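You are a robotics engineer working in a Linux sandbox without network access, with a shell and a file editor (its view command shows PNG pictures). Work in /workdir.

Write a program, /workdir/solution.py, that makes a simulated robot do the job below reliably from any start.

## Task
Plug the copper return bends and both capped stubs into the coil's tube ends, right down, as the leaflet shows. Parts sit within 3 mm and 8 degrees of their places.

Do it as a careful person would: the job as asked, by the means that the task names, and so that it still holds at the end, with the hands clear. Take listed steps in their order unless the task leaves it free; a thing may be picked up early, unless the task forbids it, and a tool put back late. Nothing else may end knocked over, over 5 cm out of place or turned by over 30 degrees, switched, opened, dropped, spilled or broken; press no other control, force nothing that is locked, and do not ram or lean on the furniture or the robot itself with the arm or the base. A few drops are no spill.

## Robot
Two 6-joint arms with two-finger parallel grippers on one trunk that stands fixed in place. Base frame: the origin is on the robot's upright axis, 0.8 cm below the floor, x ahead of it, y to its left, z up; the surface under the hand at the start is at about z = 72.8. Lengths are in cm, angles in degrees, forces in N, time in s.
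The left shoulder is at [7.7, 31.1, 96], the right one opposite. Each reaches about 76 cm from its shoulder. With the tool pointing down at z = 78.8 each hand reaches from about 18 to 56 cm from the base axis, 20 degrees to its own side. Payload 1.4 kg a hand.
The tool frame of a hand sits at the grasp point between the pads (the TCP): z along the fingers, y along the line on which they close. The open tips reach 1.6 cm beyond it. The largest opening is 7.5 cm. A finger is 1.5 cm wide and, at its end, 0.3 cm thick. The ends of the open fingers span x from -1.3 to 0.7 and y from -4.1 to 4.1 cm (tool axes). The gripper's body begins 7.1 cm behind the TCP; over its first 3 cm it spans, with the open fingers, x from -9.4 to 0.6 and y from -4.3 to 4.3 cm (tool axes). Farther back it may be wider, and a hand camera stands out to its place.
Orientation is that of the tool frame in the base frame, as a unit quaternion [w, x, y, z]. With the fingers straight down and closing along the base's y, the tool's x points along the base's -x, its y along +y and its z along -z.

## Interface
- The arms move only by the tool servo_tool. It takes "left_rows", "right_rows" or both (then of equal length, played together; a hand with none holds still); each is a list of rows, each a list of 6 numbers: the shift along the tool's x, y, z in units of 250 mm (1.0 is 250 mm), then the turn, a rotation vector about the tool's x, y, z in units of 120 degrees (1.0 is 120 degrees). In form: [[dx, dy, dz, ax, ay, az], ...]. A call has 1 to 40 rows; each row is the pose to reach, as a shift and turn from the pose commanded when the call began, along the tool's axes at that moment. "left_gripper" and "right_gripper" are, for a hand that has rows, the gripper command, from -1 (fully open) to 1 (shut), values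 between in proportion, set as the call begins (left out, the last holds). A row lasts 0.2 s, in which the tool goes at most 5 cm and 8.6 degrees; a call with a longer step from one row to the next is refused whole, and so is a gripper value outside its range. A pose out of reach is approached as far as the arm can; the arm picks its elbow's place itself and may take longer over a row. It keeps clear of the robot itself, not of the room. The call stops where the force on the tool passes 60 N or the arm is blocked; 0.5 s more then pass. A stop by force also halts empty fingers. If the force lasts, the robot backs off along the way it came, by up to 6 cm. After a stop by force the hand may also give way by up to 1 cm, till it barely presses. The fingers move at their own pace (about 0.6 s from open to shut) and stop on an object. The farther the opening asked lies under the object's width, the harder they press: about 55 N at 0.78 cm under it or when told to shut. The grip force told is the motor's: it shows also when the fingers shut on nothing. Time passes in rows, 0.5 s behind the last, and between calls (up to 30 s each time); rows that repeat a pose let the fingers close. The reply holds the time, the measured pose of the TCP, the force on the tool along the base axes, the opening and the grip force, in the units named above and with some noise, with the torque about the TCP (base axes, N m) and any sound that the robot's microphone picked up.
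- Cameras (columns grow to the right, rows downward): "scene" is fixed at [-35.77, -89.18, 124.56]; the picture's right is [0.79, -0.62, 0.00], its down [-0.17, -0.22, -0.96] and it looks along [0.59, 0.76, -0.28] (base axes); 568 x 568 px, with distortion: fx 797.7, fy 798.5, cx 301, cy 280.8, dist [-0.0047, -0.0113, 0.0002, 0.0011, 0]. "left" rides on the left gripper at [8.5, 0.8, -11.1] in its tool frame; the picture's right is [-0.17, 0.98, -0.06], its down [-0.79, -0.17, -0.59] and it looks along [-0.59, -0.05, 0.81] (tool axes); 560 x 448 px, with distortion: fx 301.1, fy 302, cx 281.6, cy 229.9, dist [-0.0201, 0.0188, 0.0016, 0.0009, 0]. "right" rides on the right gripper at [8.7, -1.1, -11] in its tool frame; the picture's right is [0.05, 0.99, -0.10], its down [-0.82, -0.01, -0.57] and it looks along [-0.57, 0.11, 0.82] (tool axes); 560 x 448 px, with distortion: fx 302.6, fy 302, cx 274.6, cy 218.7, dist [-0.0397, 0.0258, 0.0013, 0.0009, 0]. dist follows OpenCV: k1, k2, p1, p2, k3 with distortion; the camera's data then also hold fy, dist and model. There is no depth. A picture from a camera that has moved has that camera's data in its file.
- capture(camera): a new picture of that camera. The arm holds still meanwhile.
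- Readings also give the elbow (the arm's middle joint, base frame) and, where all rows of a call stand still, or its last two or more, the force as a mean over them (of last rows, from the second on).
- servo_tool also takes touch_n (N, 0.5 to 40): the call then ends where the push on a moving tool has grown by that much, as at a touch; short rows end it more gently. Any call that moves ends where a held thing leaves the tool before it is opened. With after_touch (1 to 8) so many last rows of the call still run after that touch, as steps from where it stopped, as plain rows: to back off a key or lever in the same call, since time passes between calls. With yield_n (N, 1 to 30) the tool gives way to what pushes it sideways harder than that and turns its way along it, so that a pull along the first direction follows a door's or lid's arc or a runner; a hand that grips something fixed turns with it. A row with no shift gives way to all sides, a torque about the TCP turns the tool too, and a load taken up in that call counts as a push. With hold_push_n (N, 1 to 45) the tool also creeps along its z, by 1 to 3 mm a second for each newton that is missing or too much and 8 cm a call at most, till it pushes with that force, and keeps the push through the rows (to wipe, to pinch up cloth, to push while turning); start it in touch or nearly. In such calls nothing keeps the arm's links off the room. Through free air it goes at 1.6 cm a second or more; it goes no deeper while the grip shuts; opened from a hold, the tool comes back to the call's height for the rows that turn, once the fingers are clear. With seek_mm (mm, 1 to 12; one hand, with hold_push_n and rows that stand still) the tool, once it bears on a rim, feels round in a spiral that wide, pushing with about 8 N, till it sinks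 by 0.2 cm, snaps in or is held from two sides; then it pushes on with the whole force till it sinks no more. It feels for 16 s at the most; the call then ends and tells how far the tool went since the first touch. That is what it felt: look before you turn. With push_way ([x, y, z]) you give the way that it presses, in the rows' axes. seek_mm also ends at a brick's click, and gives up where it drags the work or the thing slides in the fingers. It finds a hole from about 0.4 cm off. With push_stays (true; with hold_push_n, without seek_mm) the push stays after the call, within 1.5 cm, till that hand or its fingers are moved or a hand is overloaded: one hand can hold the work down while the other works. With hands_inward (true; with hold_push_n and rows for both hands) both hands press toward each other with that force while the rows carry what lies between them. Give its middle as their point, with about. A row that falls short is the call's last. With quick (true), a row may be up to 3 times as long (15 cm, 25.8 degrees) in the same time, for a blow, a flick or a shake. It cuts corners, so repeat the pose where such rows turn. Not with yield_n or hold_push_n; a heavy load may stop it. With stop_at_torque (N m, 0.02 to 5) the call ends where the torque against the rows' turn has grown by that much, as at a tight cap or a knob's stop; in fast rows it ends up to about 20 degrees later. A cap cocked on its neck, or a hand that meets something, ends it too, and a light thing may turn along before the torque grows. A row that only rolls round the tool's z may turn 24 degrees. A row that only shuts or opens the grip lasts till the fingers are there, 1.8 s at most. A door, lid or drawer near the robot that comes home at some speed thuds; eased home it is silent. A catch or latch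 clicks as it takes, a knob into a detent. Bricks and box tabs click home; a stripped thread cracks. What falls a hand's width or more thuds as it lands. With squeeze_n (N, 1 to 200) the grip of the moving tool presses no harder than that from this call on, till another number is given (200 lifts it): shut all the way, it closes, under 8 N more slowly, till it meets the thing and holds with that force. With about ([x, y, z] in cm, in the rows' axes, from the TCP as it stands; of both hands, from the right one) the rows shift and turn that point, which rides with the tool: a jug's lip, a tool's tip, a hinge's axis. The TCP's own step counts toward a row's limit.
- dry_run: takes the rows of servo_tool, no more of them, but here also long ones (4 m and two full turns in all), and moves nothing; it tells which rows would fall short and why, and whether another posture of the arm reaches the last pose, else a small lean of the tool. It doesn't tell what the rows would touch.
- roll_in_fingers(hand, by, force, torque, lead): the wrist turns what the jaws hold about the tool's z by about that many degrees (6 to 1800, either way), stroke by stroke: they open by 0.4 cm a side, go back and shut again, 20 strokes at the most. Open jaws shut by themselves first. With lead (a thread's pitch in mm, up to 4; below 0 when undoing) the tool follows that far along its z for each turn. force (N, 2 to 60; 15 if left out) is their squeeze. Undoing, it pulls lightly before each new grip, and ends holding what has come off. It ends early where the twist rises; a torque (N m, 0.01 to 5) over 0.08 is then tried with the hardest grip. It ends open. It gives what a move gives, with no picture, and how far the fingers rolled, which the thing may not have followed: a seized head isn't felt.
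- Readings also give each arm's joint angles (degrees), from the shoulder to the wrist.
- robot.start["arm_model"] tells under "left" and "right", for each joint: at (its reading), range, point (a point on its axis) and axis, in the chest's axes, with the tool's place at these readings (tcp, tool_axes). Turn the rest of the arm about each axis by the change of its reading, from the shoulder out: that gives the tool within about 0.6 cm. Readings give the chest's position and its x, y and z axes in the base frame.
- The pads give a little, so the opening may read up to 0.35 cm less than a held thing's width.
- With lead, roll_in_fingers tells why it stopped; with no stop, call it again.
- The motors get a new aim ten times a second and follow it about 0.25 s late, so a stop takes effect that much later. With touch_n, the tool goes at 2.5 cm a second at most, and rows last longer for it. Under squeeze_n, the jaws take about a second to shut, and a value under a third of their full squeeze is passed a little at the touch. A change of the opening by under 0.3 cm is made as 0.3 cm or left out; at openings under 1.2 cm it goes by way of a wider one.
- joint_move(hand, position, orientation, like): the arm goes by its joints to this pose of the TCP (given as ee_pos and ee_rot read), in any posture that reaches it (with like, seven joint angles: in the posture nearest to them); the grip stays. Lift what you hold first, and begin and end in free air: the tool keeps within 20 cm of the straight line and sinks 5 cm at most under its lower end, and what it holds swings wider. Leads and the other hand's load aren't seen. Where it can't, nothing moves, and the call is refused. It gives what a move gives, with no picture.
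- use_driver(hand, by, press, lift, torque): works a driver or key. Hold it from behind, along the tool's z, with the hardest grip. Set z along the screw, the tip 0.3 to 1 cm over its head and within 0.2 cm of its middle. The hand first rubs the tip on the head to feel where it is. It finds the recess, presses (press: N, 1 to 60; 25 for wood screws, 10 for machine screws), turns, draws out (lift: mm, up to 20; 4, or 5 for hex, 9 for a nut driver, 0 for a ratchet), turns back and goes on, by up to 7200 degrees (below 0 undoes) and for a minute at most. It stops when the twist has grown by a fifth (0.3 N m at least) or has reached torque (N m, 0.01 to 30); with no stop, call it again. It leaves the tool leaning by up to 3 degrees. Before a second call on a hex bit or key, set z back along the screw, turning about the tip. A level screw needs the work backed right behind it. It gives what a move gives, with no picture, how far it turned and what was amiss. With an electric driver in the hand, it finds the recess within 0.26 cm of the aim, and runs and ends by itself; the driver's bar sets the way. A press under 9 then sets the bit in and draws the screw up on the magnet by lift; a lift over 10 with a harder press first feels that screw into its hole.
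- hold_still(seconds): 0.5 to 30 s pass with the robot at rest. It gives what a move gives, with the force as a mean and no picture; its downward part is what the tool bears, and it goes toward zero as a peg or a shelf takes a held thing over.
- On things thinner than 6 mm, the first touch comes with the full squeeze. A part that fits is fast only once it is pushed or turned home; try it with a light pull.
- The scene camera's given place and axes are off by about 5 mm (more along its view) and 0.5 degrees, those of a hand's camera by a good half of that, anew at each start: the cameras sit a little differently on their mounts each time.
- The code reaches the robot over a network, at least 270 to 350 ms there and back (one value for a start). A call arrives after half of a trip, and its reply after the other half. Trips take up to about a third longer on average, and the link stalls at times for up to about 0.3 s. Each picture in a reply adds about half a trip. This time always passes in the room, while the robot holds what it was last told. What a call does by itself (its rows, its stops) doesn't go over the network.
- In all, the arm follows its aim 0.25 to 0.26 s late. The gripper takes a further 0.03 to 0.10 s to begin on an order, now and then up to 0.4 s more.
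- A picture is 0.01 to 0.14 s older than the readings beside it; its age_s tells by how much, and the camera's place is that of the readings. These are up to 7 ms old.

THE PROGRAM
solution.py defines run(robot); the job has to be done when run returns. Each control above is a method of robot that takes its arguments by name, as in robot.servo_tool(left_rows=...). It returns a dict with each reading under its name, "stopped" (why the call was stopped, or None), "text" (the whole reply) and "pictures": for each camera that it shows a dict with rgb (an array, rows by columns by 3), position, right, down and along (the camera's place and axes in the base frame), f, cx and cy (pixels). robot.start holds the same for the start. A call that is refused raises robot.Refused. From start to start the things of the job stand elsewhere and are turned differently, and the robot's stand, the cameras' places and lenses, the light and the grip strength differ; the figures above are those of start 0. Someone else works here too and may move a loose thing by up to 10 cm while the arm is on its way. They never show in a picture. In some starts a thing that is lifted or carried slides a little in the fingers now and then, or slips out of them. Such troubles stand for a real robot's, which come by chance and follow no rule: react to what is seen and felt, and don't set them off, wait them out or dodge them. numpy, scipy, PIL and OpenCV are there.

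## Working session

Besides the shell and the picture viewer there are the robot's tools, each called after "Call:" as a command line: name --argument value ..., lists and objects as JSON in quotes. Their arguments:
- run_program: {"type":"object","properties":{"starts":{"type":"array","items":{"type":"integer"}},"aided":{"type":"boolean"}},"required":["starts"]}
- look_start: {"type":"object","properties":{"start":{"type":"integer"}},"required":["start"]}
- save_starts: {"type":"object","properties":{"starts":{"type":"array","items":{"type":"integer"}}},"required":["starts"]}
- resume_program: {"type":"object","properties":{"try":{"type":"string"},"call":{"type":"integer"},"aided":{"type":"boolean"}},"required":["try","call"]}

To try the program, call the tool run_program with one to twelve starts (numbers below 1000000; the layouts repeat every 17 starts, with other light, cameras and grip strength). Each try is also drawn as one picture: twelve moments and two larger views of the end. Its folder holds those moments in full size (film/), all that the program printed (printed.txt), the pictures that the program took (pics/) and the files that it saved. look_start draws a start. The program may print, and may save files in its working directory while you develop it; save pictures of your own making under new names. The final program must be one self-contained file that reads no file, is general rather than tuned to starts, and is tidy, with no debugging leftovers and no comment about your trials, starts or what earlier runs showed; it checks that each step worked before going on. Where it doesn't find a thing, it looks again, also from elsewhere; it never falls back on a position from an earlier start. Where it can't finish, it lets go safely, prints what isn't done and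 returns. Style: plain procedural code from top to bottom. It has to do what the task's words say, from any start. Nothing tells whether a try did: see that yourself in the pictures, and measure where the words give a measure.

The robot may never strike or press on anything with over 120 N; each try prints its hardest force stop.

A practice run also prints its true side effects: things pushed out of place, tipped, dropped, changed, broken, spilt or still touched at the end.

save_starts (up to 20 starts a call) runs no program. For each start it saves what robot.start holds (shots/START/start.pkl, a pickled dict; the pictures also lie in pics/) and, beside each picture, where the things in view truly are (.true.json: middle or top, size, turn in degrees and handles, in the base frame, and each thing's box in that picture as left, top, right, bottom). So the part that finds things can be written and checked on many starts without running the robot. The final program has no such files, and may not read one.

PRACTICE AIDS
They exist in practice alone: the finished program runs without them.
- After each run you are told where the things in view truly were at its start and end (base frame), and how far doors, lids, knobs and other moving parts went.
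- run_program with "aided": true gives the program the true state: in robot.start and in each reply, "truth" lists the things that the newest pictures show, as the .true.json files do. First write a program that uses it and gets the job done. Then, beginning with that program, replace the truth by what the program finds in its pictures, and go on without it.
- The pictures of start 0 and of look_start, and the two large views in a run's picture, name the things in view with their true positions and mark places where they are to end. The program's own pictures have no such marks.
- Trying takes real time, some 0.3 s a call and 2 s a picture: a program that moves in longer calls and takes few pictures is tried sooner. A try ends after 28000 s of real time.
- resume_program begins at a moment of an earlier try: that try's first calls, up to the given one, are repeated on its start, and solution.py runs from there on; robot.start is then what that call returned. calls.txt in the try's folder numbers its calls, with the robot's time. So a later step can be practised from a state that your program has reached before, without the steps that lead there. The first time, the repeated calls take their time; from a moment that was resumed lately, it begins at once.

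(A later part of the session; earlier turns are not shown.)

```bash
cd /workdir && cat src/a_base.py src/b_vision.py
```

```text
"""Plugs the return bends and the capped stubs into the evaporator coil.

All places are kept in the coil's frame: the origin lies amid the rims of the tube ends, x points to the back row,
y to the left and z up.  Its unit is 1/3.6 of the tube pitch, about a centimetre.  Each arm learns from its own
pictures of the coil where that frame is, how large the unit is and how far its joints are off.
"""
from itertools import product

import cv2
import numpy as np
from numpy.linalg import inv, norm, solve
from scipy import ndimage
from scipy.linalg import block_diag
from scipy.optimize import linear_sum_assignment
from scipy.sparse.csgraph import dijkstra
from scipy.spatial.distance import cdist
from scipy.spatial.transform import Rotation

# ---------------------------------------------------------------- shapes and figures

PITCH, CUP_RADIUS, CUP_HEIGHT = 3.6, 0.77, 1.51
HOLES = np.array([[row * PITCH * 3 ** 0.5 / 4, (3.5 - row / 4 - i) * PITCH, 0] for row in (-1, 1) for i in range(8)])
STEPS = [("bend", (9, 10)), ("bend", (11, 12)), ("bend", (13, 14)),          # the leaflet's order: back row,
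         ("bend", (1, 2)), ("bend", (3, 4)), ("bend", (5, 6)),               # front row,
         ("bend", (7, 15)), ("blue", (8,)), ("yellow", (0,))]                # crossover, outlet stub, inlet stub
NAMES = dict(bend="return bend", blue="blue capped outlet stub", yellow="yellow capped inlet stub")
TUBE, LEG, APEX, SEAT, BRAZE = 0.565, 1.34, 3.14, 1.1, 1.26
BENCH, BOARD, RACK = LEVELS = -13.4, -12.5, -11.5
BENCH_EDGE = -17.2
BOXES = np.array([[(-3.5, -15.6, BOARD), (3.5, 15.6, -CUP_HEIGHT)],          # finned block
                  [(-3.9, -16.4, BOARD), (3.9, 16.4, -4.2)],                 # its end brackets
                  [(-4.8, -16.4, BOARD), (4.8, 16.4, BOARD + 0.6)],          # its foot
                  [(-15.1, -28.3, BENCH), (5.6, 28.3, BOARD)],               # job board
                  [(-14.0, 19.3, BOARD), (4.5, 26.8, RACK)],                 # racks
                  [(-14.0, -26.8, BOARD), (4.5, -19.3, RACK)]])
COPPER, YELLOW, BLUE, PLAIN = range(4)
PROFILES = {                                                                 # from, to, radius, radius, colour
    "yellow": [(0, 0.95, TUBE, TUBE, COPPER), (0.95, 1.4, 0.6, 0.6, PLAIN), (1.4, 2.05, TUBE, TUBE, COPPER),
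               (2.05, 2.55, TUBE, 0.9, PLAIN), (2.55, 4.95, 0.9, 0.9, COPPER), (4.95, 5.6, 0.9, 0.4, PLAIN),
               (5.6, 6.9, 0.57, 0.57, YELLOW)],
    "blue": [(0, 0.95, TUBE, TUBE, COPPER), (0.95, 1.4, 0.6, 0.6, PLAIN), (1.4, 4.35, TUBE, TUBE, COPPER),
             (4.35, 5.65, 1.15, 1.15, PLAIN), (5.65, 6.9, 0.93, 0.93, BLUE)]}
GRIP_HEIGHT = dict(bend=APEX, yellow=4.0, blue=4.5)
WIDTH = dict(bend=2 * TUBE, yellow=1.75, blue=2.2)
GAPE, LIFT, HOVER = 1.2, 2.5, 4.5                                            # spare opening; heights over rest and seat
FINGER = np.array([(0.80, 2.21, -5.40), (0.68, 0.74, -1.59), (0.65, 0.16, 1.60),       # outline, y from the pad
                   (-0.35, -0.05, 1.11), (-1.72, -0.03, -0.28), (-4.57, 0.16, -3.51)])
FINGER_BALLS = np.array([(0.4, 0.1, 1.35, 0.25), (-0.25, 0.1, 1.0, 0.22), (0.35, 0.25, 0.3, 0.3), (-0.9, 0.15, 0.3, 0.22),
                         (-1.6, 0.15, -0.4, 0.25), (0.25, 0.4, -1.0, 0.4), (-3.0, 0.2, -2.0, 0.35),
                         (-1.2, 0.35, -1.7, 0.4), (0.1, 0.6, -2.5, 0.6), (-4.5, 0.3, -3.8, 0.5), (-2.3, 0.7, -4, 0.8),
                         (-0.1, 0.9, -4.1, 0.9), (-6.5, 0.5, -5.3, 0.7), (-8.7, 0.5, -6.3, 0.9), (-0.4, 1.1, -5.8, 1.3)])
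BODY_BALLS = np.array([(x, y, -9, 2.8) for x in (-7.2, -4.4, -1.6) for y in (-2.3, 2.3)] +
                      [(-4.5, 0, -13, 3.7), (-4.5, 0, -17, 4), (3.5, 0, -12.5, 1.8), (9, 0, -12, 3)])
JOINTS = [0, 1, 3, 4, 5, 6]
STIFFNESS = np.array([80, 80, 80, 10, 10, 10.0])                             # N m / rad
FRICTION = np.radians([0.3, 1.3, 1.0, 0.85, 0.8, 0.7])
TOUCH = np.radians(0.6)                                                      # a bow of the shoulder that only touches
RELUCTANCE = [900, 1e6, 150, 3, 3, 3]                                        # to use a joint for fine moves
BACKLASH = np.radians([0.3, 0.1, 0.05, 0.1, 0.17, 0.17])
# An arm's errors: the coil's place, turn and scale, five joint offsets, three sags, three shares of the backlash.
USUAL_ERRORS = np.r_[50, 0, 85.5, 0, 0, 0, 1.02, np.zeros(5), 0.08, 0.05, 0.35, 0.8, 0.9, 0.8]
ERROR_WIDTHS = np.r_[30, 30, 1.5, 0.3, 0.3, 30, 0.05, 1.2, 1.2, 3, 3, 3, 0.04, 0.06, 0.3, 0.3, 0.5, 0.5]
ROW_UNITS = np.repeat([25, np.radians(120)], 3)
COIL_VIEWS = [(2, 30, 35, 27), (2, 10, 60, 25), (2, -20, 45, 26), (3, -45, 30, 22),    # y, twist, slope, distance
              (4, -75, 45, 20), (8, -95, 15, 21), (5, 65, 25, 22), (3, 95, 45, 21)]
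SIDE_VIEWS = [(-10, 3, 0, 38, 0), (-10, 8, 40, 10, 0), (-10, 13, 80, 30, 50),          # x, y, twist, slope, swing
              (-6, 26, 50, 42, 55), (-4, 27, 0, 2, 0), (-7, 27, 0, 50, 0), (-6, 26, -70, 38, -60)]
WIDER_VIEWS = [(-8, 38, 0, 45, -20), (-6, 38, 30, 10, 0), (4, 34, 0, 35, 25), (6, 24, 0, 25, -35), (6, 20, 0, 8, 0),
               (-12, 18, 0, 45, -45), (-10, 0, 0, 45, -35), (-9, 5, 0, 50, 35)]
DOWN = np.diag([-1.0, 1, -1])
RANDOM = np.random.default_rng(0)


class Setback(Exception):
    """A step did not work out."""


# ---------------------------------------------------------------- poses

def unit(v):
    return v / (norm(v, axis=-1, keepdims=True) + 1e-12)


def spin(vector):
    return cv2.Rodrigues(np.asarray(vector, float))[0]


def turn(axis, degrees):
    return spin(np.eye(3)["xyz".index(axis)] * np.radians(degrees))


def frame(rotation=np.eye(3), place=(0, 0, 0)):
    pose = np.eye(4)
    pose[:3, :3], pose[:3, 3] = rotation, place
    return pose


def squared(matrix):
    u, _, v = np.linalg.svd(matrix)
    return u @ v


def carry(pose, points):
    return np.asarray(points) @ pose[:3, :3].T + pose[:3, 3]


def gap(pose, other):
    """The shift and rotation vector that lead from other to pose."""
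    return np.r_[pose[:3, 3] - other[:3, 3], Rotation.from_matrix(pose[:3, :3] @ other[:3, :3].T).as_rotvec()]


def moved(pose, by):
    """The pose after a shift and, if six numbers are given, a rotation about its own origin."""
    return frame(spin(by[3:]) @ pose[:3, :3] if len(by) > 3 else pose[:3, :3], pose[:3, 3] + by[:3])


def raised(pose, height):
    return moved(pose, [0, 0, height])


def backed(pose, distance):
    return pose @ frame(place=(0, 0, -distance))


def spread(shift, degrees):
    return np.diag(np.r_[np.broadcast_to(shift, 3), np.broadcast_to(np.radians(degrees), 3)] ** 2)


# ---------------------------------------------------------------- the arms' kinematics

def read_pose(reply, side):
    w, x, y, z = reply[side + "_ee_rot"]
    return frame(Rotation.from_quat([x, y, z, w]).as_matrix(), reply[side + "_ee_pos"])


def camera_pose(picture):
    return frame(squared(np.c_[picture["right"], picture["down"], picture["along"]]), picture["position"])


def make_arm(robot, side):
    start = robot.start
    model = start["arm_model"][side]
    chest = frame(squared(np.array(start["chest axes"]).T), start["chest position"])
    at = np.radians(model["at"])[JOINTS]
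    tool = chest @ frame(squared(np.array(model["tool_axes"]).T), model["tcp"])
    picture = start["pictures"].get(side) or robot.capture(camera=side)["pictures"][side]
    mount = inv(tool) @ camera_pose(picture)
    return dict(robot=robot, side=side, sign=1 if side == "left" else -1, at=at, tool=tool, told_mount=mount,
                mount=mount, range=np.radians(model["range"])[JOINTS],
                points=carry(chest, np.array(model["point"])[JOINTS]),
                axes=unit(np.array(model["axis"])[JOINTS] @ chest[:3, :3].T), command=at, adrift=False, joints=at,
                play=np.zeros(6), friction=np.array([FRICTION, FRICTION]), stiction=np.array([FRICTION, FRICTION]) * 1.4,
                opening=start[side + "_opening"], held=None, fix=np.zeros(6), sightings=[], fingers_seen=False,
                errors=USUAL_ERRORS.copy())


def forward(arm, joints):
    """The tool's pose in the base frame, its Jacobian and a point of each joint."""
    rotation, shift = np.eye(3), np.zeros(3)
    axes, points = np.empty((6, 3)), np.empty((6, 3))
    for i, change in enumerate(joints - arm["at"]):
        axes[i], points[i] = rotation @ arm["axes"][i], rotation @ arm["points"][i] + shift
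        rotation = rotation @ spin(arm["axes"][i] * change)
        shift = points[i] - rotation @ arm["points"][i]
    pose = frame(rotation, shift) @ arm["tool"]
    lever = pose[:3, 3] - points
    swing = axes[:, [1, 2, 0]] * lever[:, [2, 0, 1]] - axes[:, [2, 0, 1]] * lever[:, [1, 2, 0]]
    return pose, np.vstack([swing.T, axes.T]), points


def link_angles(arm, joints, play, errors):
    """Where the links truly stand: the readings with their offsets, the sag under weight and the gears' play."""
    pose, jacobian, points = forward(arm, joints)
    centres = np.array([(points[1] + points[2]) / 2, (points[2] + points[3]) / 2, carry(pose, [-4.5, 0, -13])])
    outward = np.array([jacobian[4, 1], -jacobian[3, 1], 0])
    weights = np.array([0.13, 0.09, 0.14])
    torque = np.array([weights[i:] @ ((centres[i:] - points[i + 1]) @ outward) for i in range(3)])
    slack = BACKLASH * play * np.r_[errors[15], 1, 1, 1, errors[16:18]]
    return joints + np.radians(np.r_[0, errors[7:12]] + np.r_[0, errors[12:15] * torque, 0, 0]) + slack


def to_coil(errors, pose):
    pose = inv(frame(spin(np.radians(errors[3:6])), errors[:3])) @ pose
    return frame(pose[:3, :3], pose[:3, 3] / errors[6])


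def to_base(errors, pose):
    return frame(spin(np.radians(errors[3:6])), errors[:3]) @ frame(pose[:3, :3], pose[:3, 3] * errors[6])


def tool_at(arm, joints, play=0.0):
    return to_coil(arm["errors"], forward(arm, link_angles(arm, joints, play, arm["errors"]))[0])


def tool_pose(arm):
    """The tool's pose now, corrected by the last picture."""
    return moved(tool_at(arm, arm["joints"], arm["play"]), arm["fix"])


def coil_jacobian(arm, joints):
    errors = arm["errors"]
    jacobian, back = forward(arm, link_angles(arm, joints, 0.0, errors))[1], spin(-np.radians(errors[3:6]))
    return np.vstack([back @ jacobian[:3] / errors[6], back @ jacobian[3:]])


def camera_mount(arm):
    return frame(arm["mount"][:3, :3], arm["mount"][:3, 3] / arm["errors"][6])


def inverse(arm, pose, joints=None):
    """Joint angles for a pose in the base frame, limits aside; None if there are none."""
    if joints is None:
        wrist = carry(pose, [-4.5, 0, -16.5]) - arm["points"][0]
        if norm(wrist) > 63:
            return None
        joints = np.r_[np.arctan2(wrist[1], wrist[0]) * arm["axes"][0, 2], np.radians([35, 75, 40, 90, 0])]
        rest, jacobian, _ = forward(arm, joints)
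        joints[5] = gap(pose, rest)[3:] @ jacobian[3:, 5]
    weight = np.array([1, 1, 1, 20, 20, 20.0])
    for _ in range(14):
        now, jacobian, _ = forward(arm, joints)
        miss = gap(pose, now) * weight
        if norm(miss) < 2e-3:
            return joints
        jacobian = jacobian * weight[:, None]
        step = solve(jacobian.T @ jacobian + 0.05 * np.eye(6), jacobian.T @ miss)
        joints = joints + step * min(1, 0.6 / np.abs(step).max())
    return None


def leeway(arm, joints):
    """Degrees to the nearest joint limit or to a stretched elbow."""
    return np.degrees(min((joints - arm["range"][:, 0]).min(), (arm["range"][:, 1] - joints).min(),
                          joints[2] - 0.3, 1.35 - abs(joints[4] - np.pi / 2)))


def reach(arm, pose, near=None, margin=5.0):
    """The readings at which the tool truly has this pose in the coil's frame; None if out of reach."""
    links = inverse(arm, to_base(arm["errors"], pose), near)
    if links is None:
        return None
    joints = 2 * links - link_angles(arm, links, 0.0, arm["errors"])
    return joints if leeway(arm, joints) > margin else None


def note_joints(arm, joints):
    change = joints - arm["joints"]
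    arm["play"] = np.clip(arm["play"] - change / BACKLASH, -1, 1)
    arm["fix"] = arm["fix"] * np.exp(-(norm(change) / 0.5) ** 2)
    arm["joints"] = joints


def note_reply(arm, reply):
    joints = np.radians(reply[arm["side"] + "_joint angles"])[JOINTS]
    pose, jacobian, _ = forward(arm, joints)
    weight = np.array([100, 100, 100, 900, 900, 900.0])
    jacobian, miss = jacobian * weight[:, None], gap(read_pose(reply, arm["side"]), pose) * weight
    note_joints(arm, joints + solve(jacobian.T @ jacobian + 1200 ** 2 * np.eye(6), jacobian.T @ miss))
    arm["opening"] = reply[arm["side"] + "_opening"]


def pose_doubt(arm):
    """Covariance of the tool's pose as reckoned from the joints."""
    jacobian = coil_jacobian(arm, arm["joints"]) * np.radians([0.14, 0.08, 0.08, 0.15, 0.2, 0.2])
    return jacobian @ jacobian.T + spread(0.06, 0.15)


def calibrate(arm):
    """Fits the coil's place and size and the joints' errors to all sightings of the coil."""
    def misses(errors):
        rows = []
        for seen in arm["sightings"]:
            pose = forward(arm, link_angles(arm, seen["joints"], seen["play"], errors))[0] @ arm["mount"]
            rows.append(seen["weight"] @ gap(seen["tool"], to_coil(errors, pose) @ inv(seen["mount"])))
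        return np.array(rows)

    errors = arm["errors"]
    for round_ in range(4):
        miss = misses(errors)
        slope = np.array([(misses(errors + 1e-4 * e) - miss).ravel() / 1e-4 for e in np.eye(len(errors))]).T
        trust = np.repeat(1 / (1 + (miss ** 2).mean(1) / 6 * (round_ > 1)), 6)
        errors = errors - solve(slope.T @ (slope * trust[:, None]) + np.diag(ERROR_WIDTHS ** -2.0),
                                slope.T @ (trust * miss.ravel()) + (errors - USUAL_ERRORS) / ERROR_WIDTHS ** 2)
    arm["errors"], arm["fix"] = errors, np.zeros(6)
    return np.sqrt((misses(errors) ** 2).mean(1))


# ---------------------------------------------------------------- models of the copper parts

def ring(centre, axis, radius, count):
    across = unit(np.cross(axis, [1, 0, 0]))
    angles = np.arange(count)[:, None] * 2 * np.pi / count
    outward = np.cos(angles) * across + np.sin(angles) * np.cross(axis, across)
    return centre + radius * outward, outward


def make_shape(pieces, legs=()):
    """A shape from round pieces (one end, other end, their radii, colour, which of the ends show a rim).

    A silver braze ring sits on each leg, given by its y.
    """
    hulls, sides, rims, balls = [], [], [], []
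    for a, b, radius_a, radius_b, colour, ends in pieces:
        a, b = np.array(a, float), np.array(b, float)
        axis, count = unit(b - a), max(1, round(norm(b - a) / 0.3))
        hulls.append(np.vstack([ring(a, axis, radius_a, 12)[0], ring(b, axis, radius_b, 12)[0]]))
        for t in (np.arange(count) + 0.5) / count:
            balls.append(np.r_[a + t * (b - a), radius_a + t * (radius_b - radius_a), colour])
            if colour != PLAIN:
< truncated lines 310-473 >
...ormal).sum(1))[:, None]
    free = 1 - np.maximum(view["hand"], others)
    outside = free * (1 - cover(dict(view, camera=camera), [dict(kind=kind, pose=np.eye(4))]))
    good = (sample(outside, pixels + 1.8 * normal) > 0.6) & (sample(outside, pixels + 3.5 * normal) > 0.9)
    good &= sample(1 - view["hand"], pixels - 2.5 * normal) > 0.9
    good &= (points - camera[:3, 3]) @ camera[:3, 2] > 4
    return points[good], pixels[good], normal[good], edge[good, 9].astype(int)


def braze_rings(view, kind, camera, others):
    """The visible points of the braze rings, their pixels and the directions across the rings in the picture."""
    shape, eye = SHAPES[kind], camera[:3, 3]
    points, outward = shape["braze"][:, :3], shape["braze"][:, 3:]
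    sight, pixels = unit(eye - points), project(view, camera, points)
    good = ((sight * outward).sum(1) > 0.3) & (sample(1 - np.maximum(view["hand"], others), pixels) > 0.15)
    good &= ~hidden(view["camera"][:3, 3], carry(view["camera"] @ inv(camera), points) + [0, 0, 0.3])
    for distance in np.arange(1, 5, 0.5):
        good &= (cdist(points + distance * sight, shape["balls"][:, :3]) > shape["balls"][:, 3] + 0.15).all(1)
    normal = unit(project(view, camera, points + 0.01 * np.cross(outward, [0, 0, 1])) - pixels)[:, ::-1] * [1, -1]
    return points[good], pixels[good], normal[good]


def find_rings(view, pixels, normal, width):
    """How far along each normal a pale line crosses the copper, and how clearly."""
    line = pixels[:, None] + np.arange(-width - 3.5, width + 3.51, 0.5)[:, None] * normal[:, None]
    light = sample(view["light"], line)
    grey = np.log((light[..., 2] + 0.1 * light[..., 0] + 1) / (light[..., 0] + 1))
    pale = (grey[:, 7:-7] - np.maximum(grey[:, :-14], grey[:, 14:]) - 0.06) / 0.3
    place, height = summit(pale, pale.argmax(1))
    return np.c_[place / 2 - width, np.clip(height, 0, 1), np.full(len(line), np.nan)]


def find_edges(view, pixels, normal, colour, width):
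    """How far along each normal the part's colour ends, how clearly, and how much it changes at the pixel itself."""
    steps = np.arange(-width - 3, width + 3.01, 0.5)
    line, aside = pixels[:, None] + steps[:, None] * normal[:, None], (normal[:, ::-1] * [1, -1])[:, None]
    light = sum(sample(view["light"], line + k * aside) for k in (-1, 0, 1)) / 3
    tone = ndimage.uniform_filter1d(sample(view["tones"], line)[np.arange(len(line)), :, colour], 5, axis=1)
    contrast = np.clip((tone[:, 2:-10] - tone[:, 10:-2] - 0.04) / 0.35, 0, 1)
    change = light[:, 7:-5] - light[:, 5:-7]
    tint = (change * np.array([(-1, 0.5, 0.5), (-0.5, -0.5, 1), (0.7, 0.3, -1)])[colour][:, None]).sum(-1)
    strength = np.sqrt(0.3 * change.mean(-1) ** 2 + np.maximum(tint, 0) ** 2)
    place, height = summit(strength, (np.sqrt(strength) * contrast).argmax(1))
    clear = contrast[np.arange(len(line)), np.int32(place + 0.5)] * np.clip(height / 3, 0, 1)
    return np.c_[place / 2 - width, clear, contrast[:, 2 * width]]


def fit(views, kind, cameras, doubt, others, widths, slack=0.01):
    """Lays a shape's silhouette on its edges; each picture may be off by some slack in pixels.

    cameras(x) gives each view's camera in the shape's frame for six unknowns x, whose covariance is doubt.
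    Gives x, what the pictures tell of it, the share of the silhouette that was met and its length in points.
    """
    firm = block_diag(inv(doubt), *[np.eye(2) / (slack + view["slack"]) ** 2 for view in views])
    x, shifts = np.zeros(len(firm)), np.eye(2 * len(views)).reshape(len(views), 2, -1)
    features = [(silhouette, find_edges), (braze_rings, find_rings)][:1 if kind == "cups" else 2]
    for width in widths:
        rows, nudged = [np.zeros((0, len(x) + 3))], [cameras(x[:6] + 1e-4 * e) for e in np.eye(6)]
        for (i, camera), (trace, find) in product(enumerate(cameras(x[:6])), features):
            view = views[i]
            points, pixels, normal, *colour = trace(view, kind, camera, others[i])
            if len(points) > 3:
                slope = np.array([((project(view, c[i], points) - pixels) * normal).sum(1) / 1e-4 for c in nudged]).T
                found = find(view, pixels + shifts[i] @ x[6:], normal, *colour, width)
                rows.append(np.c_[found, slope, normal @ shifts[i]])
        rows = np.vstack(rows)
        (miss, weight, contrast), slope, step, noise = rows[:, :3].T, rows[:, 3:], np.zeros_like(x), 0.3 * width
        for scale in (2, 1.4, 1):
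            trust = weight / (1 + ((miss - slope @ step) / (noise * scale)) ** 2) / noise ** 2
            told = slope.T @ (slope * trust[:, None])
            step = solve(told + firm, slope.T @ (trust * miss) - firm @ x)
        x = x + step
    met = np.maximum((weight > 0.15) & (np.abs(miss - slope @ step) < 1.0), 0.8 * contrast * (kind != "cups"))
    met = met[np.isfinite(met)]
    return x[:6], told[:6, :6], met.sum() / max(len(met), 16), len(met)


def swivel_to_cups(view):
    """The camera's pose after the small swivel that best puts copper on the tube ends and none between them."""
    middles = HOLES - [0, 0, 0.9]
    between = np.vstack([middles + [0, PITCH / 2, -0.5], middles * [2, 1, 1.6]])
    copper = np.clip(view["tones"][..., COPPER] * 2 - 0.5, 0, 1) * (1 - view["hand"])
    copper = cv2.GaussianBlur(copper, (0, 0), 3)
    cameras = [view["camera"] @ frame(turn("x", a) @ turn("y", b)) for a, b in product(np.arange(-4, 4.1, 0.5), repeat=2)]
    return max(cameras, key=lambda c: sample(copper, project(view, c, middles)).mean()
               - sample(copper, project(view, c, between)).mean())


def slide_to_coil(view, things):
    """The camera's pose after that slide of the coil which best puts copper on its tubes and none round them."""
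    middles = HOLES - [0, 0, 0.9]
    tubes = np.vstack([middles] + [carry(thing["pose"], [0, 0, APEX]) for thing in things])
    around = np.vstack([middles + [0, PITCH / 2, -0.5], middles * [2, 1, 1.6], middles[[0, 7, 8, 15]] * [1, 1.27, 1]])
    around = around[sample(cover(view, [CUPS, *things]), project(view, view["camera"], around)) == 0]
    copper = (np.clip(view["tones"][..., COPPER] * 2 - 0.5, 0, 1) - 0.3) * (1 - view["hand"])
    copper, best = cv2.GaussianBlur(copper, (0, 0), 2.5), (-np.inf, None)
    shifts = np.mgrid[-11:11.1:0.44, -11:11.1:0.44, :1].reshape(3, -1).T
    for yaw in np.arange(-15, 15.1, 1.5):
        on, off = (sample(copper, project(view, view["camera"], points @ turn("z", -yaw) + shifts[:, None])).sum(1)
                   for points in (tubes, around))
        scores = on - 0.5 * off - 0.1 * norm(shifts, axis=1)
        best = max(best, (scores.max(), frame(turn("z", yaw), shifts[scores.argmax()])), key=lambda entry: entry[0])
    return inv(best[1]) @ view["camera"]


def sight_coil(arm, view, things=(), guess=None):
    """Corrects the tool's pose by the tube ends in view.  A guess stands in for an arm not yet calibrated."""
    mount, reckoned, doubt = camera_mount(arm), tool_at(arm, view["joints"], view["play"]), pose_doubt(arm)
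    best = None
    for second_try in (False, True):
        camera = swivel_to_cups(view) if second_try else view["camera"] if guess is None else guess
        start, trial = camera @ inv(mount), dict(view, camera=camera)
        x, told, share, count = fit([trial], "cups", lambda x: [moved(start, x) @ mount],
                                    3 * doubt + spread(0.15, 0.4) if guess is None and not second_try else spread(2, 5),
                                    [cover(trial, things)], (8, 5, 3, 2, 2))
        likely = guess is not None or norm(gap(moved(start, x), reckoned)[3:]) < np.radians(1.5 + count / 100)
        if likely and count >= 45 and share > (best["share"] if best else 0.55):
            best = dict(joints=view["joints"], play=view["play"], tool=moved(start, x), mount=mount, share=share,
                        count=count, weight=np.linalg.cholesky(inv(inv(told + inv(spread(2, 5))) * 3 + doubt)).T)
        if share > 0.75 or guess is not None:
            break
    if best:
        view["camera"], arm["fix"] = best["tool"] @ mount, gap(best["tool"], reckoned)
    return best


def search_coil(view):
    """Looks all over the picture for the pattern of tube ends; gives the camera's rough pose against it."""
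    copper = np.clip(view["tones"][..., COPPER] * 2 - 0.5, 0, 1) * (1 - view["hand"])
    cell, best = 0.25, (0, None, None, None)
    x, y = np.meshgrid(np.arange(-25, 25, cell), np.arange(-48, 48, cell), indexing="ij")
    for yaw in range(-24, 25, 3):
        plane = np.stack([x, y, np.full_like(x, -CUP_HEIGHT / 2)], -1) @ turn("z", yaw).T
        top = sample(copper, project(view, view["camera"], plane))
        spots = np.minimum(cv2.GaussianBlur(top, (0, 0), 1.8) - cv2.GaussianBlur(top, (0, 0), 6), 0.4)
        for size in np.arange(0.8, 1.25, 0.025):
            score = sum(spots[10 + i:i - 10, 70 + j:j - 70] for i, j in np.int32(np.round(HOLES[:, :2] * size / cell)))
            i, j = np.unravel_index(score.argmax(), score.shape)
            if score[i, j] > best[0]:
                best = (score[i, j], plane[i + 10, j + 70], yaw, size)
    score, place, yaw, size = best
    blobs = cv2.morphologyEx(np.uint8(copper > 0.5), cv2.MORPH_CLOSE, np.ones((3, 3), np.uint8))
    centres = np.array([(c.min(0) + c.max(0))[0] / 2 for c in
                        cv2.findContours(blobs, cv2.RETR_EXTERNAL, cv2.CHAIN_APPROX_NONE)[0] if len(c) > 18])
    if score < 3.5 or len(centres) < 6:
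        return None
    eye = view["camera"][:3, 3]
    start = inv(frame(turn("z", yaw), eye + (place - eye) / size + [0, 0, CUP_HEIGHT / 2])) @ view["camera"]
    x, middles, firm = np.zeros(6), HOLES - [0, 0, CUP_HEIGHT / 2], inv(spread(1.5, 2))
    for width in (7, 6, 5, 4, 3, 2, 2, 2):
        pixels, *nudged = [project(view, moved(np.eye(4), x + 1e-4 * e) @ start, middles)
                           for e in np.vstack([np.zeros(6), np.eye(6)])]
        miss = centres[norm(centres - pixels[:, None], axis=2).argmin(1)] - pixels
        trust = np.repeat((1 + (norm(miss, axis=1) / width) ** 2) ** -2.0, 2)
        slope = np.array([(p - pixels).ravel() / 1e-4 for p in nudged]).T
        x = x + solve(slope.T @ (slope * trust[:, None]) + firm, slope.T @ (trust * miss.ravel()) - firm @ x)
    return moved(np.eye(4), x) @ start


def sight_fingers(arm, views):
    """Finds how the camera truly sits on the hand from the fingers, which alone stay sharp in a mean of views."""
    view, told = views[0], arm["told_mount"]
    mean = np.float32(np.mean([v["rgb"] for v in views], 0))
    light = cv2.GaussianBlur(128 * (mean / 128) ** 2.2, (0, 0), 0.6)
    soft = cv2.GaussianBlur(np.log(mean + 10), (0, 0), 1.2)
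    edge = []
    for sign in (-1, 1):
        corners = finger(view["opening"], sign)
        for a, b, count in zip(corners, corners[1:], (12, 10, 2, 6, 8)):
            edge += [np.r_[a + t * (b - a), sign * (b - a)] for t in (np.arange(count) + 0.5) / count]
    points, along = np.array(edge)[:, :3], np.array(edge)[:, 3:]
    normal = unit(project(view, told, points + 0.01 * along) - project(view, told, points))[:, ::-1] * [-1, 1]
    shifts = np.mgrid[-0.9:0.91:0.09, -0.9:0.91:0.09, -1.6:1.21:0.2].reshape(3, -1).T
    pixels = project(view, told, points - (shifts @ told[:3, :3].T)[:, None])
    contrast = norm(sample(soft, pixels + 1.5 * normal) - sample(soft, pixels - 1.5 * normal), axis=2)
    x, firm = np.r_[shifts[np.minimum(contrast, 0.6).mean(1).argmax()], 0, 0, 0], inv(spread((0.3, 0.3, 0.5), 0.2))
    for width in (4, 3, 2, 2):
        pixels, *nudged = [project(view, told @ moved(np.eye(4), x + 1e-4 * e), points)
                           for e in np.vstack([np.zeros(6), np.eye(6)])]
        line = sample(light, pixels[:, None] + np.arange(-width - 1, width + 1.01, 0.5)[:, None] * normal[:, None])
        strength = norm(line[:, 2:] - line[:, :-2], axis=2)
        place, height = summit(strength, (strength / (line[:, 1:-1].mean(-1) + 10)).argmax(1))
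        miss = place / 2 - width - 0.5
        trust = np.clip(height / 8, 0, 1) / (1 + (miss / (0.25 * width)) ** 2) / 0.7 ** 2
        slope = np.array([((p - pixels) * normal).sum(1) / 1e-4 for p in nudged]).T
        x = x + solve(slope.T @ (slope * trust[:, None]) + firm, slope.T @ (trust * miss) - firm @ x)
    if np.median(np.abs(miss)) < 0.7:
        arm["mount"], arm["fingers_seen"] = told @ moved(np.eye(4), x), True


def colour_met(view, kind, pose, votes):
    """The solid angle in which a part in this pose lies on its colours, less that in which it does not."""
    shape = SHAPES[kind]
    hulls = project(view, inv(pose) @ view["camera"], shape["hulls"])
    return sum(votes[paint(np.zeros_like(view["hand"]), hulls[shape["colours"] == colour]) > 0, colour].sum()
               for colour in set(shape["colours"]) - {PLAIN}) / view["lens"][0] ** 2


def likely_steps(views, votes, kind, pose, doubt):
    """Many random steps from a pose about its grip point, those first that put the part best on its colours."""
    balls, centre = SHAPES[kind]["balls"], carry(pose, [0, 0, GRIP_HEIGHT[kind]])
    balls = balls[balls[:, 4] != PLAIN]
    steps = RANDOM.multivariate_normal(np.zeros(6), doubt, 4000) * RANDOM.uniform(0.5, 2, (4000, 1))
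    points = (carry(pose, balls[:, :3]) - centre) @ Rotation.from_rotvec(-steps[:, 3:]).as_matrix()
    met = sum(sample(cv2.GaussianBlur(vote, (0, 0), 0.35 * view["lens"][0] / norm(view["camera"][:3, 3] - centre)),
                     project(view, view["camera"], points + centre + steps[:, None, :3]))
              for view, vote in zip(views, votes))
    return steps[np.argsort(-met[:, np.arange(len(balls)), np.int32(balls[:, 4])].sum(1))]


def sight_part(views, kind, pose, doubt, things, tries=1, slack=0.3):
    """Fits a part's pose to pictures, from several starts if asked; gives it and the share of its outline met."""
    masks, pivot = [cover(view, [CUPS, *things]) for view in views], frame(place=(0, 0, GRIP_HEIGHT[kind]))

    def fit_from(guess, step):
        start = moved(guess @ pivot, step)
        x, _, share, _ = fit(views, kind, lambda x: [pivot @ inv(moved(start, x)) @ view["camera"] for view in views],
                             doubt, masks, (11, 7, 5, 3, 2, 2), slack)
        return moved(start, x) @ inv(pivot), share

    def mark(found):
        return found[1] + 0.4 * np.mean([colour_met(view, kind, found[0], vote) * norm(gap(view["camera"], pose)[:3]) ** 2
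                                         for view, vote in zip(views, votes)])

    best = fit_from(pose, np.zeros(6))
    if tries > 1:
        votes = [np.clip(3 * view["tones"] - 1.5, -1, 1) * (view["hand"] + mask == 0)[..., None]
                 for view, mask in zip(views, masks)]
        for step in likely_steps(views, votes, kind, pose, doubt)[:tries // 2]:
            again = fit_from(best[0], 0.6 * RANDOM.multivariate_normal(np.zeros(6), doubt))
            best = max(best, again, fit_from(pose, step), key=mark)
    return best
```

```bash
cd /workdir && sed -n 255,290p src/a_base.py; sed -n 1,190p src/b_vision.py
```

```text
    pose, jacobian, _ = forward(arm, joints)
    weight = np.array([100, 100, 100, 900, 900, 900.0])
    jacobian, miss = jacobian * weight[:, None], gap(read_pose(reply, arm["side"]), pose) * weight
    note_joints(arm, joints + solve(jacobian.T @ jacobian + 1200 ** 2 * np.eye(6), jacobian.T @ miss))
    arm["opening"] = reply[arm["side"] + "_opening"]


def pose_doubt(arm):
    """Covariance of the tool's pose as reckoned from the joints."""
    jacobian = coil_jacobian(arm, arm["joints"]) * np.radians([0.14, 0.08, 0.08, 0.15, 0.2, 0.2])
    return jacobian @ jacobian.T + spread(0.06, 0.15)


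def calibrate(arm):
    """Fits the coil's place and size and the joints' errors to all sightings of the coil."""
    def misses(errors):
        rows = []
        for seen in arm["sightings"]:
            pose = forward(arm, link_angles(arm, seen["joints"], seen["play"], errors))[0] @ arm["mount"]
            rows.append(seen["weight"] @ gap(seen["tool"], to_coil(errors, pose) @ inv(seen["mount"])))
        return np.array(rows)

    errors = arm["errors"]
    for round_ in range(4):
        miss = misses(errors)
        slope = np.array([(misses(errors + 1e-4 * e) - miss).ravel() / 1e-4 for e in np.eye(len(errors))]).T
        trust = np.repeat(1 / (1 + (miss ** 2).mean(1) / 6 * (round_ > 1)), 6)
        errors = errors - solve(slope.T @ (slope * trust[:, None]) + np.diag(ERROR_WIDTHS ** -2.0),
                                slope.T @ (trust * miss.ravel()) + (errors - USUAL_ERRORS) / ERROR_WIDTHS ** 2)
    arm["errors"], arm["fix"] = errors, np.zeros(6)
    return np.sqrt((misses(errors) ** 2).mean(1))


# ---------------------------------------------------------------- models of the copper parts

def ring(centre, axis, radius, count):
    across = unit(np.cross(axis, [1, 0, 0]))
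    angles = np.arange(count)[:, None] * 2 * np.pi / count
    outward = np.cos(angles) * across + np.sin(angles) * np.cross(axis, across)
    return centre + radius * outward, outward


def make_shape(pieces, legs=()):
    """A shape from round pieces (one end, other end, their radii, colour, which of the ends show a rim).

    A silver braze ring sits on each leg, given by its y.
    """
    hulls, sides, rims, balls = [], [], [], []
    for a, b, radius_a, radius_b, colour, ends in pieces:
        a, b = np.array(a, float), np.array(b, float)
        axis, count = unit(b - a), max(1, round(norm(b - a) / 0.3))
        hulls.append(np.vstack([ring(a, axis, radius_a, 12)[0], ring(b, axis, radius_b, 12)[0]]))
        for t in (np.arange(count) + 0.5) / count:
            balls.append(np.r_[a + t * (b - a), radius_a + t * (radius_b - radius_a), colour])
            if colour != PLAIN:
                sides.append(np.r_[balls[-1][:4], axis, colour])
        for end in ends:
            points, outward = ring((a, b)[end], axis, (radius_a, radius_b)[end], 16)
            rims.append(np.c_[points, outward, np.cross(axis, outward), np.full(16, colour)])
    braze = np.reshape([np.hstack(ring(np.array([0, y, BRAZE]), [0, 0, 1], 0.6, 24)) for y in legs], (-1, 6))
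    return dict(hulls=np.array(hulls), colours=np.array([piece[4] for piece in pieces]), sides=np.array(sides),
                rims=np.vstack(rims), balls=np.array(balls), braze=braze)


def bend_shape():
    arc = [(0, PITCH / 2 * np.cos(a), LEG + PITCH / 2 * np.sin(a)) for a in np.linspace(0, np.pi, 21)]
    pieces = [(a, b, TUBE, TUBE, COPPER, ()) for a, b in zip(arc, arc[1:])]
    for y in (-PITCH / 2, PITCH / 2):
        pieces += [((0, y, 0), (0, y, 0.9), TUBE, TUBE, COPPER, (0,)), ((0, y, 0.9), (0, y, LEG), 0.6, 0.6, PLAIN, ())]
    return make_shape(pieces, (-PITCH / 2, PITCH / 2))


def stub_shape(kind):
    return make_shape([((0, 0, a), (0, 0, b), ra, rb, colour, (0,) if a == 0 else (1,) * (colour in (YELLOW, BLUE)))
                       for a, b, ra, rb, colour in PROFILES[kind]], (0,))


SHAPES = dict(bend=bend_shape(), yellow=stub_shape("yellow"), blue=stub_shape("blue"),
              cups=make_shape([(h - [0, 0, CUP_HEIGHT], h, CUP_RADIUS, CUP_RADIUS, COPPER, (0, 1)) for h in HOLES]))
CUPS = dict(kind="cups", pose=np.eye(4))


def outline(shape, eye):
    """Points that may lie on the silhouette, each with its outward and its running direction and its colour."""
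    sides = shape["sides"]
    centre, radius, axis = sides[:, :3], sides[:, 3:4], sides[:, 4:7]
    sight = eye - centre
    across = sight - axis * (sight * axis).sum(1, keepdims=True)
    lean = np.minimum(1, radius / norm(across, axis=1, keepdims=True))
    found = [shape["rims"]]
    for sign in (-1, 1):
        outward = lean * unit(across) + sign * np.sqrt(1 - lean ** 2) * np.cross(axis, unit(across))
        found.append(np.c_[centre + radius * outward, outward, axis, sides[:, 7]][lean[:, 0] < 0.7])
    return np.vstack(found)


# ---------------------------------------------------------------- pictures

def project(view, camera, points):
    local = (points - camera[:3, 3]) @ camera[:3, :3]
    depth = np.maximum(local[..., 2], 0.5)
    x, y = local[..., 0] / depth, local[..., 1] / depth
    fx, fy, cx, cy, k1, k2, p1, p2 = view["lens"]
    r2 = np.minimum(x * x + y * y, 2.5)
    gain, xy = 1 + k1 * r2 + k2 * r2 * r2, np.clip(x * y, -1.3, 1.3)
    return np.stack([fx * (x * gain + 2 * p1 * xy + p2 * (r2 + 2 * np.minimum(x * x, r2))) + cx,
                     fy * (y * gain + 2 * p2 * xy + p1 * (r2 + 2 * np.minimum(y * y, r2))) + cy], -1)


def sample(image, pixels):
    """The image's values at any array of pixel places; 0 outside of it."""
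    flat = np.asarray(pixels, np.float32).reshape(-1, 2)
    grid = np.vstack([flat, np.zeros((-len(flat) % 512 + 512, 2), np.float32)]).reshape(-1, 512, 2)
    values = cv2.remap(image, np.clip(grid, -9, 9999), None, cv2.INTER_LINEAR)
    return values.reshape((-1,) + image.shape[2:])[:len(flat)].reshape(pixels.shape[:-1] + image.shape[2:])


def paint(mask, hulls, value=1.0):
    for pixels in hulls:
        cv2.fillConvexPoly(mask, cv2.convexHull(np.int32(np.clip(pixels, -3000, 3000) * 8)), value, shift=3)
    return mask


def finger(opening, sign):
    return (FINGER + [0, opening / 2, 0]) * [1, sign, 1]


def hand_mask(arm, view):
    half = view["opening"] / 2 + 2.6
    solids = [np.array([(x, y, z) for x in (0.8, -9.4) for y in (-half, half) for z in (-5.4, -13)])]
    for sign in (-1, 1):
        points = finger(view["opening"], sign)
        solids += [points[1:5], np.vstack([points[[0, 1, 4, 5]], [(-9.4, sign * view["opening"] / 2, -6.3)]])]
    return paint(np.zeros(view["rgb"].shape[:2], np.float32), [project(view, arm["mount"], s) for s in solids])


def develop(arm, view):
    """Balances the colours on the grey fingers and works out how coppery, yellow and blue each pixel is."""
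    hand = hand_mask(arm, view)
    view["hand"] = cv2.dilate(hand, np.ones((3, 3) if arm["fingers_seen"] else (21, 21), np.uint8))
    image = view["rgb"].astype(np.float32)
    grey = cv2.blur(image, (5, 5))[cv2.erode(hand, np.ones((21, 21), np.uint8)) > 0] + 1
    image /= np.float32(np.median(grey / grey[:, 1:2], 0))
    view["light"] = cv2.GaussianBlur(128 * (image / 128) ** 2.2, (0, 0), 0.6)
    red, green, blue = np.moveaxis(np.log(cv2.GaussianBlur(image, (0, 0), 0.8) + 8), -1, 0)
    warm = np.clip((green - blue + 0.04) / 0.1, 0, 1)
    view["tones"] = np.dstack([np.clip(red - green, 0.05, 0.65) * warm / 0.5,
                               np.clip(green - blue - 1.5 * np.abs(red - green - 0.1) - 0.25, 0, 0.6) / 0.5,
                               np.clip(blue - green - 0.15, 0, 0.5) / 0.4])


def snap(arm):
    """Takes a picture with the arm's camera."""
    picture = arm["robot"].capture(camera=arm["side"])["pictures"][arm["side"]]
    joints = inverse(arm, camera_pose(picture) @ inv(arm["told_mount"]), arm["joints"])
    if joints is not None:
        note_joints(arm, joints)
    lens = np.r_[picture["f"], picture.get("fy", picture["f"]), picture["cx"], picture["cy"],
                 picture.get("dist", np.zeros(4))[:4]]
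    view = dict(rgb=np.asarray(picture["rgb"]), lens=lens, opening=arm["opening"], joints=arm["joints"],
                play=arm["play"], camera=tool_pose(arm) @ camera_mount(arm), slack=0)
    develop(arm, view)
    return view


def with_partner(arm, view):
    """A picture's mask of the hand, with the other hand's fingers added."""
    other, mask = arm["partner"], view["hand"].copy()
    corners = np.vstack([FINGER * [1, 0, 1], FINGER * [1, 0, 1] + np.outer(0.6 - 0.22 * FINGER[:, 2], [0, 1, 0])])
    for sign in (-1, 1):
        points = carry(tool_pose(other), (corners + [0, other["opening"] / 2, 0]) * [1, sign, 1])
        if ((points - view["camera"][:3, 3]) @ view["camera"][:3, 2]).min() > 2:
            paint(mask, [project(view, view["camera"], points)])
    return mask


def hidden(eye, points):
    """Which points the coil, the board or a rack hides from the eye."""
    ray = points - eye
    ray = np.where(np.abs(ray) < 1e-6, 1e-6, ray)
    result = np.zeros(points.shape[:-1], bool)
    for low, high in np.vstack([BOXES, [[(-2.3, -14.3, -2), (2.3, 14.3, 0.15)]]]):
        a, b = (low - eye) / ray, (high - [0, 0, 0.15] - eye) / ray
        enter, leave = np.minimum(a, b).max(-1), np.maximum(a, b).min(-1)
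        result |= (enter < leave) & (enter < 1) & (leave > 0)
    return result


def cover(view, things):
    """A mask of things in a picture.  The tube ends are drawn a little paler, as they never hide a braze ring."""
    mask = np.zeros_like(view["hand"])
    for thing in things:
        camera = inv(thing["pose"]) @ view["camera"]
        hulls = SHAPES[thing["kind"]]["hulls"]
        hulls = hulls[((hulls - camera[:3, 3]) @ camera[:3, 2]).min(1) > 2]
        paint(mask, project(view, camera, hulls), 0.8 if thing is CUPS else 1.0)
    return mask


def summit(values, index):
    """Climbs each row of values from index to its peak: the peak's place and its height (0 at the row's end)."""
    rows, last = np.arange(len(index)), values.shape[1] - 2
    for _ in range(2):
        index = np.clip(index, 1, last)
        index = index - 1 + np.argmax([values[rows, index + d] for d in (-1, 0, 1)], 0)
    inside = (index >= 1) & (index <= last)
    index = np.clip(index, 1, last)
    a, b, c = (values[rows, index + d] for d in (-1, 0, 1))
    return index + np.clip(0.5 * (a - c) / (a - 2 * b + c - 1e-6), -1, 1), b * inside


def silhouette(view, kind, camera, others):
    """The visible silhouette: points of the shape, their pixels, outward directions in the picture and colours."""
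    edge = outline(SHAPES[kind], camera[:3, 3])
    edge = edge[~hidden(view["camera"][:3, 3], carry(view["camera"] @ inv(camera), edge[:, :3])) | (kind == "cups")]
    points = edge[:, :3]
    pixels = project(view, camera, points)
    normal = unit(project(view, camera, points + 0.01 * edge[:, 6:9]) - pixels)[:, ::-1] * [1, -1]
    normal *= np.sign(((project(view, camera, points + 0.01 * edge[:, 3:6]) - pixels) * normal).sum(1))[:, None]
    free = 1 - np.maximum(view["hand"], others)
    outside = free * (1 - cover(dict(view, camera=camera), [dict(kind=kind, pose=np.eye(4))]))
    good = (sample(outside, pixels + 1.8 * normal) > 0.6) & (sample(outside, pixels + 3.5 * normal) > 0.9)
```

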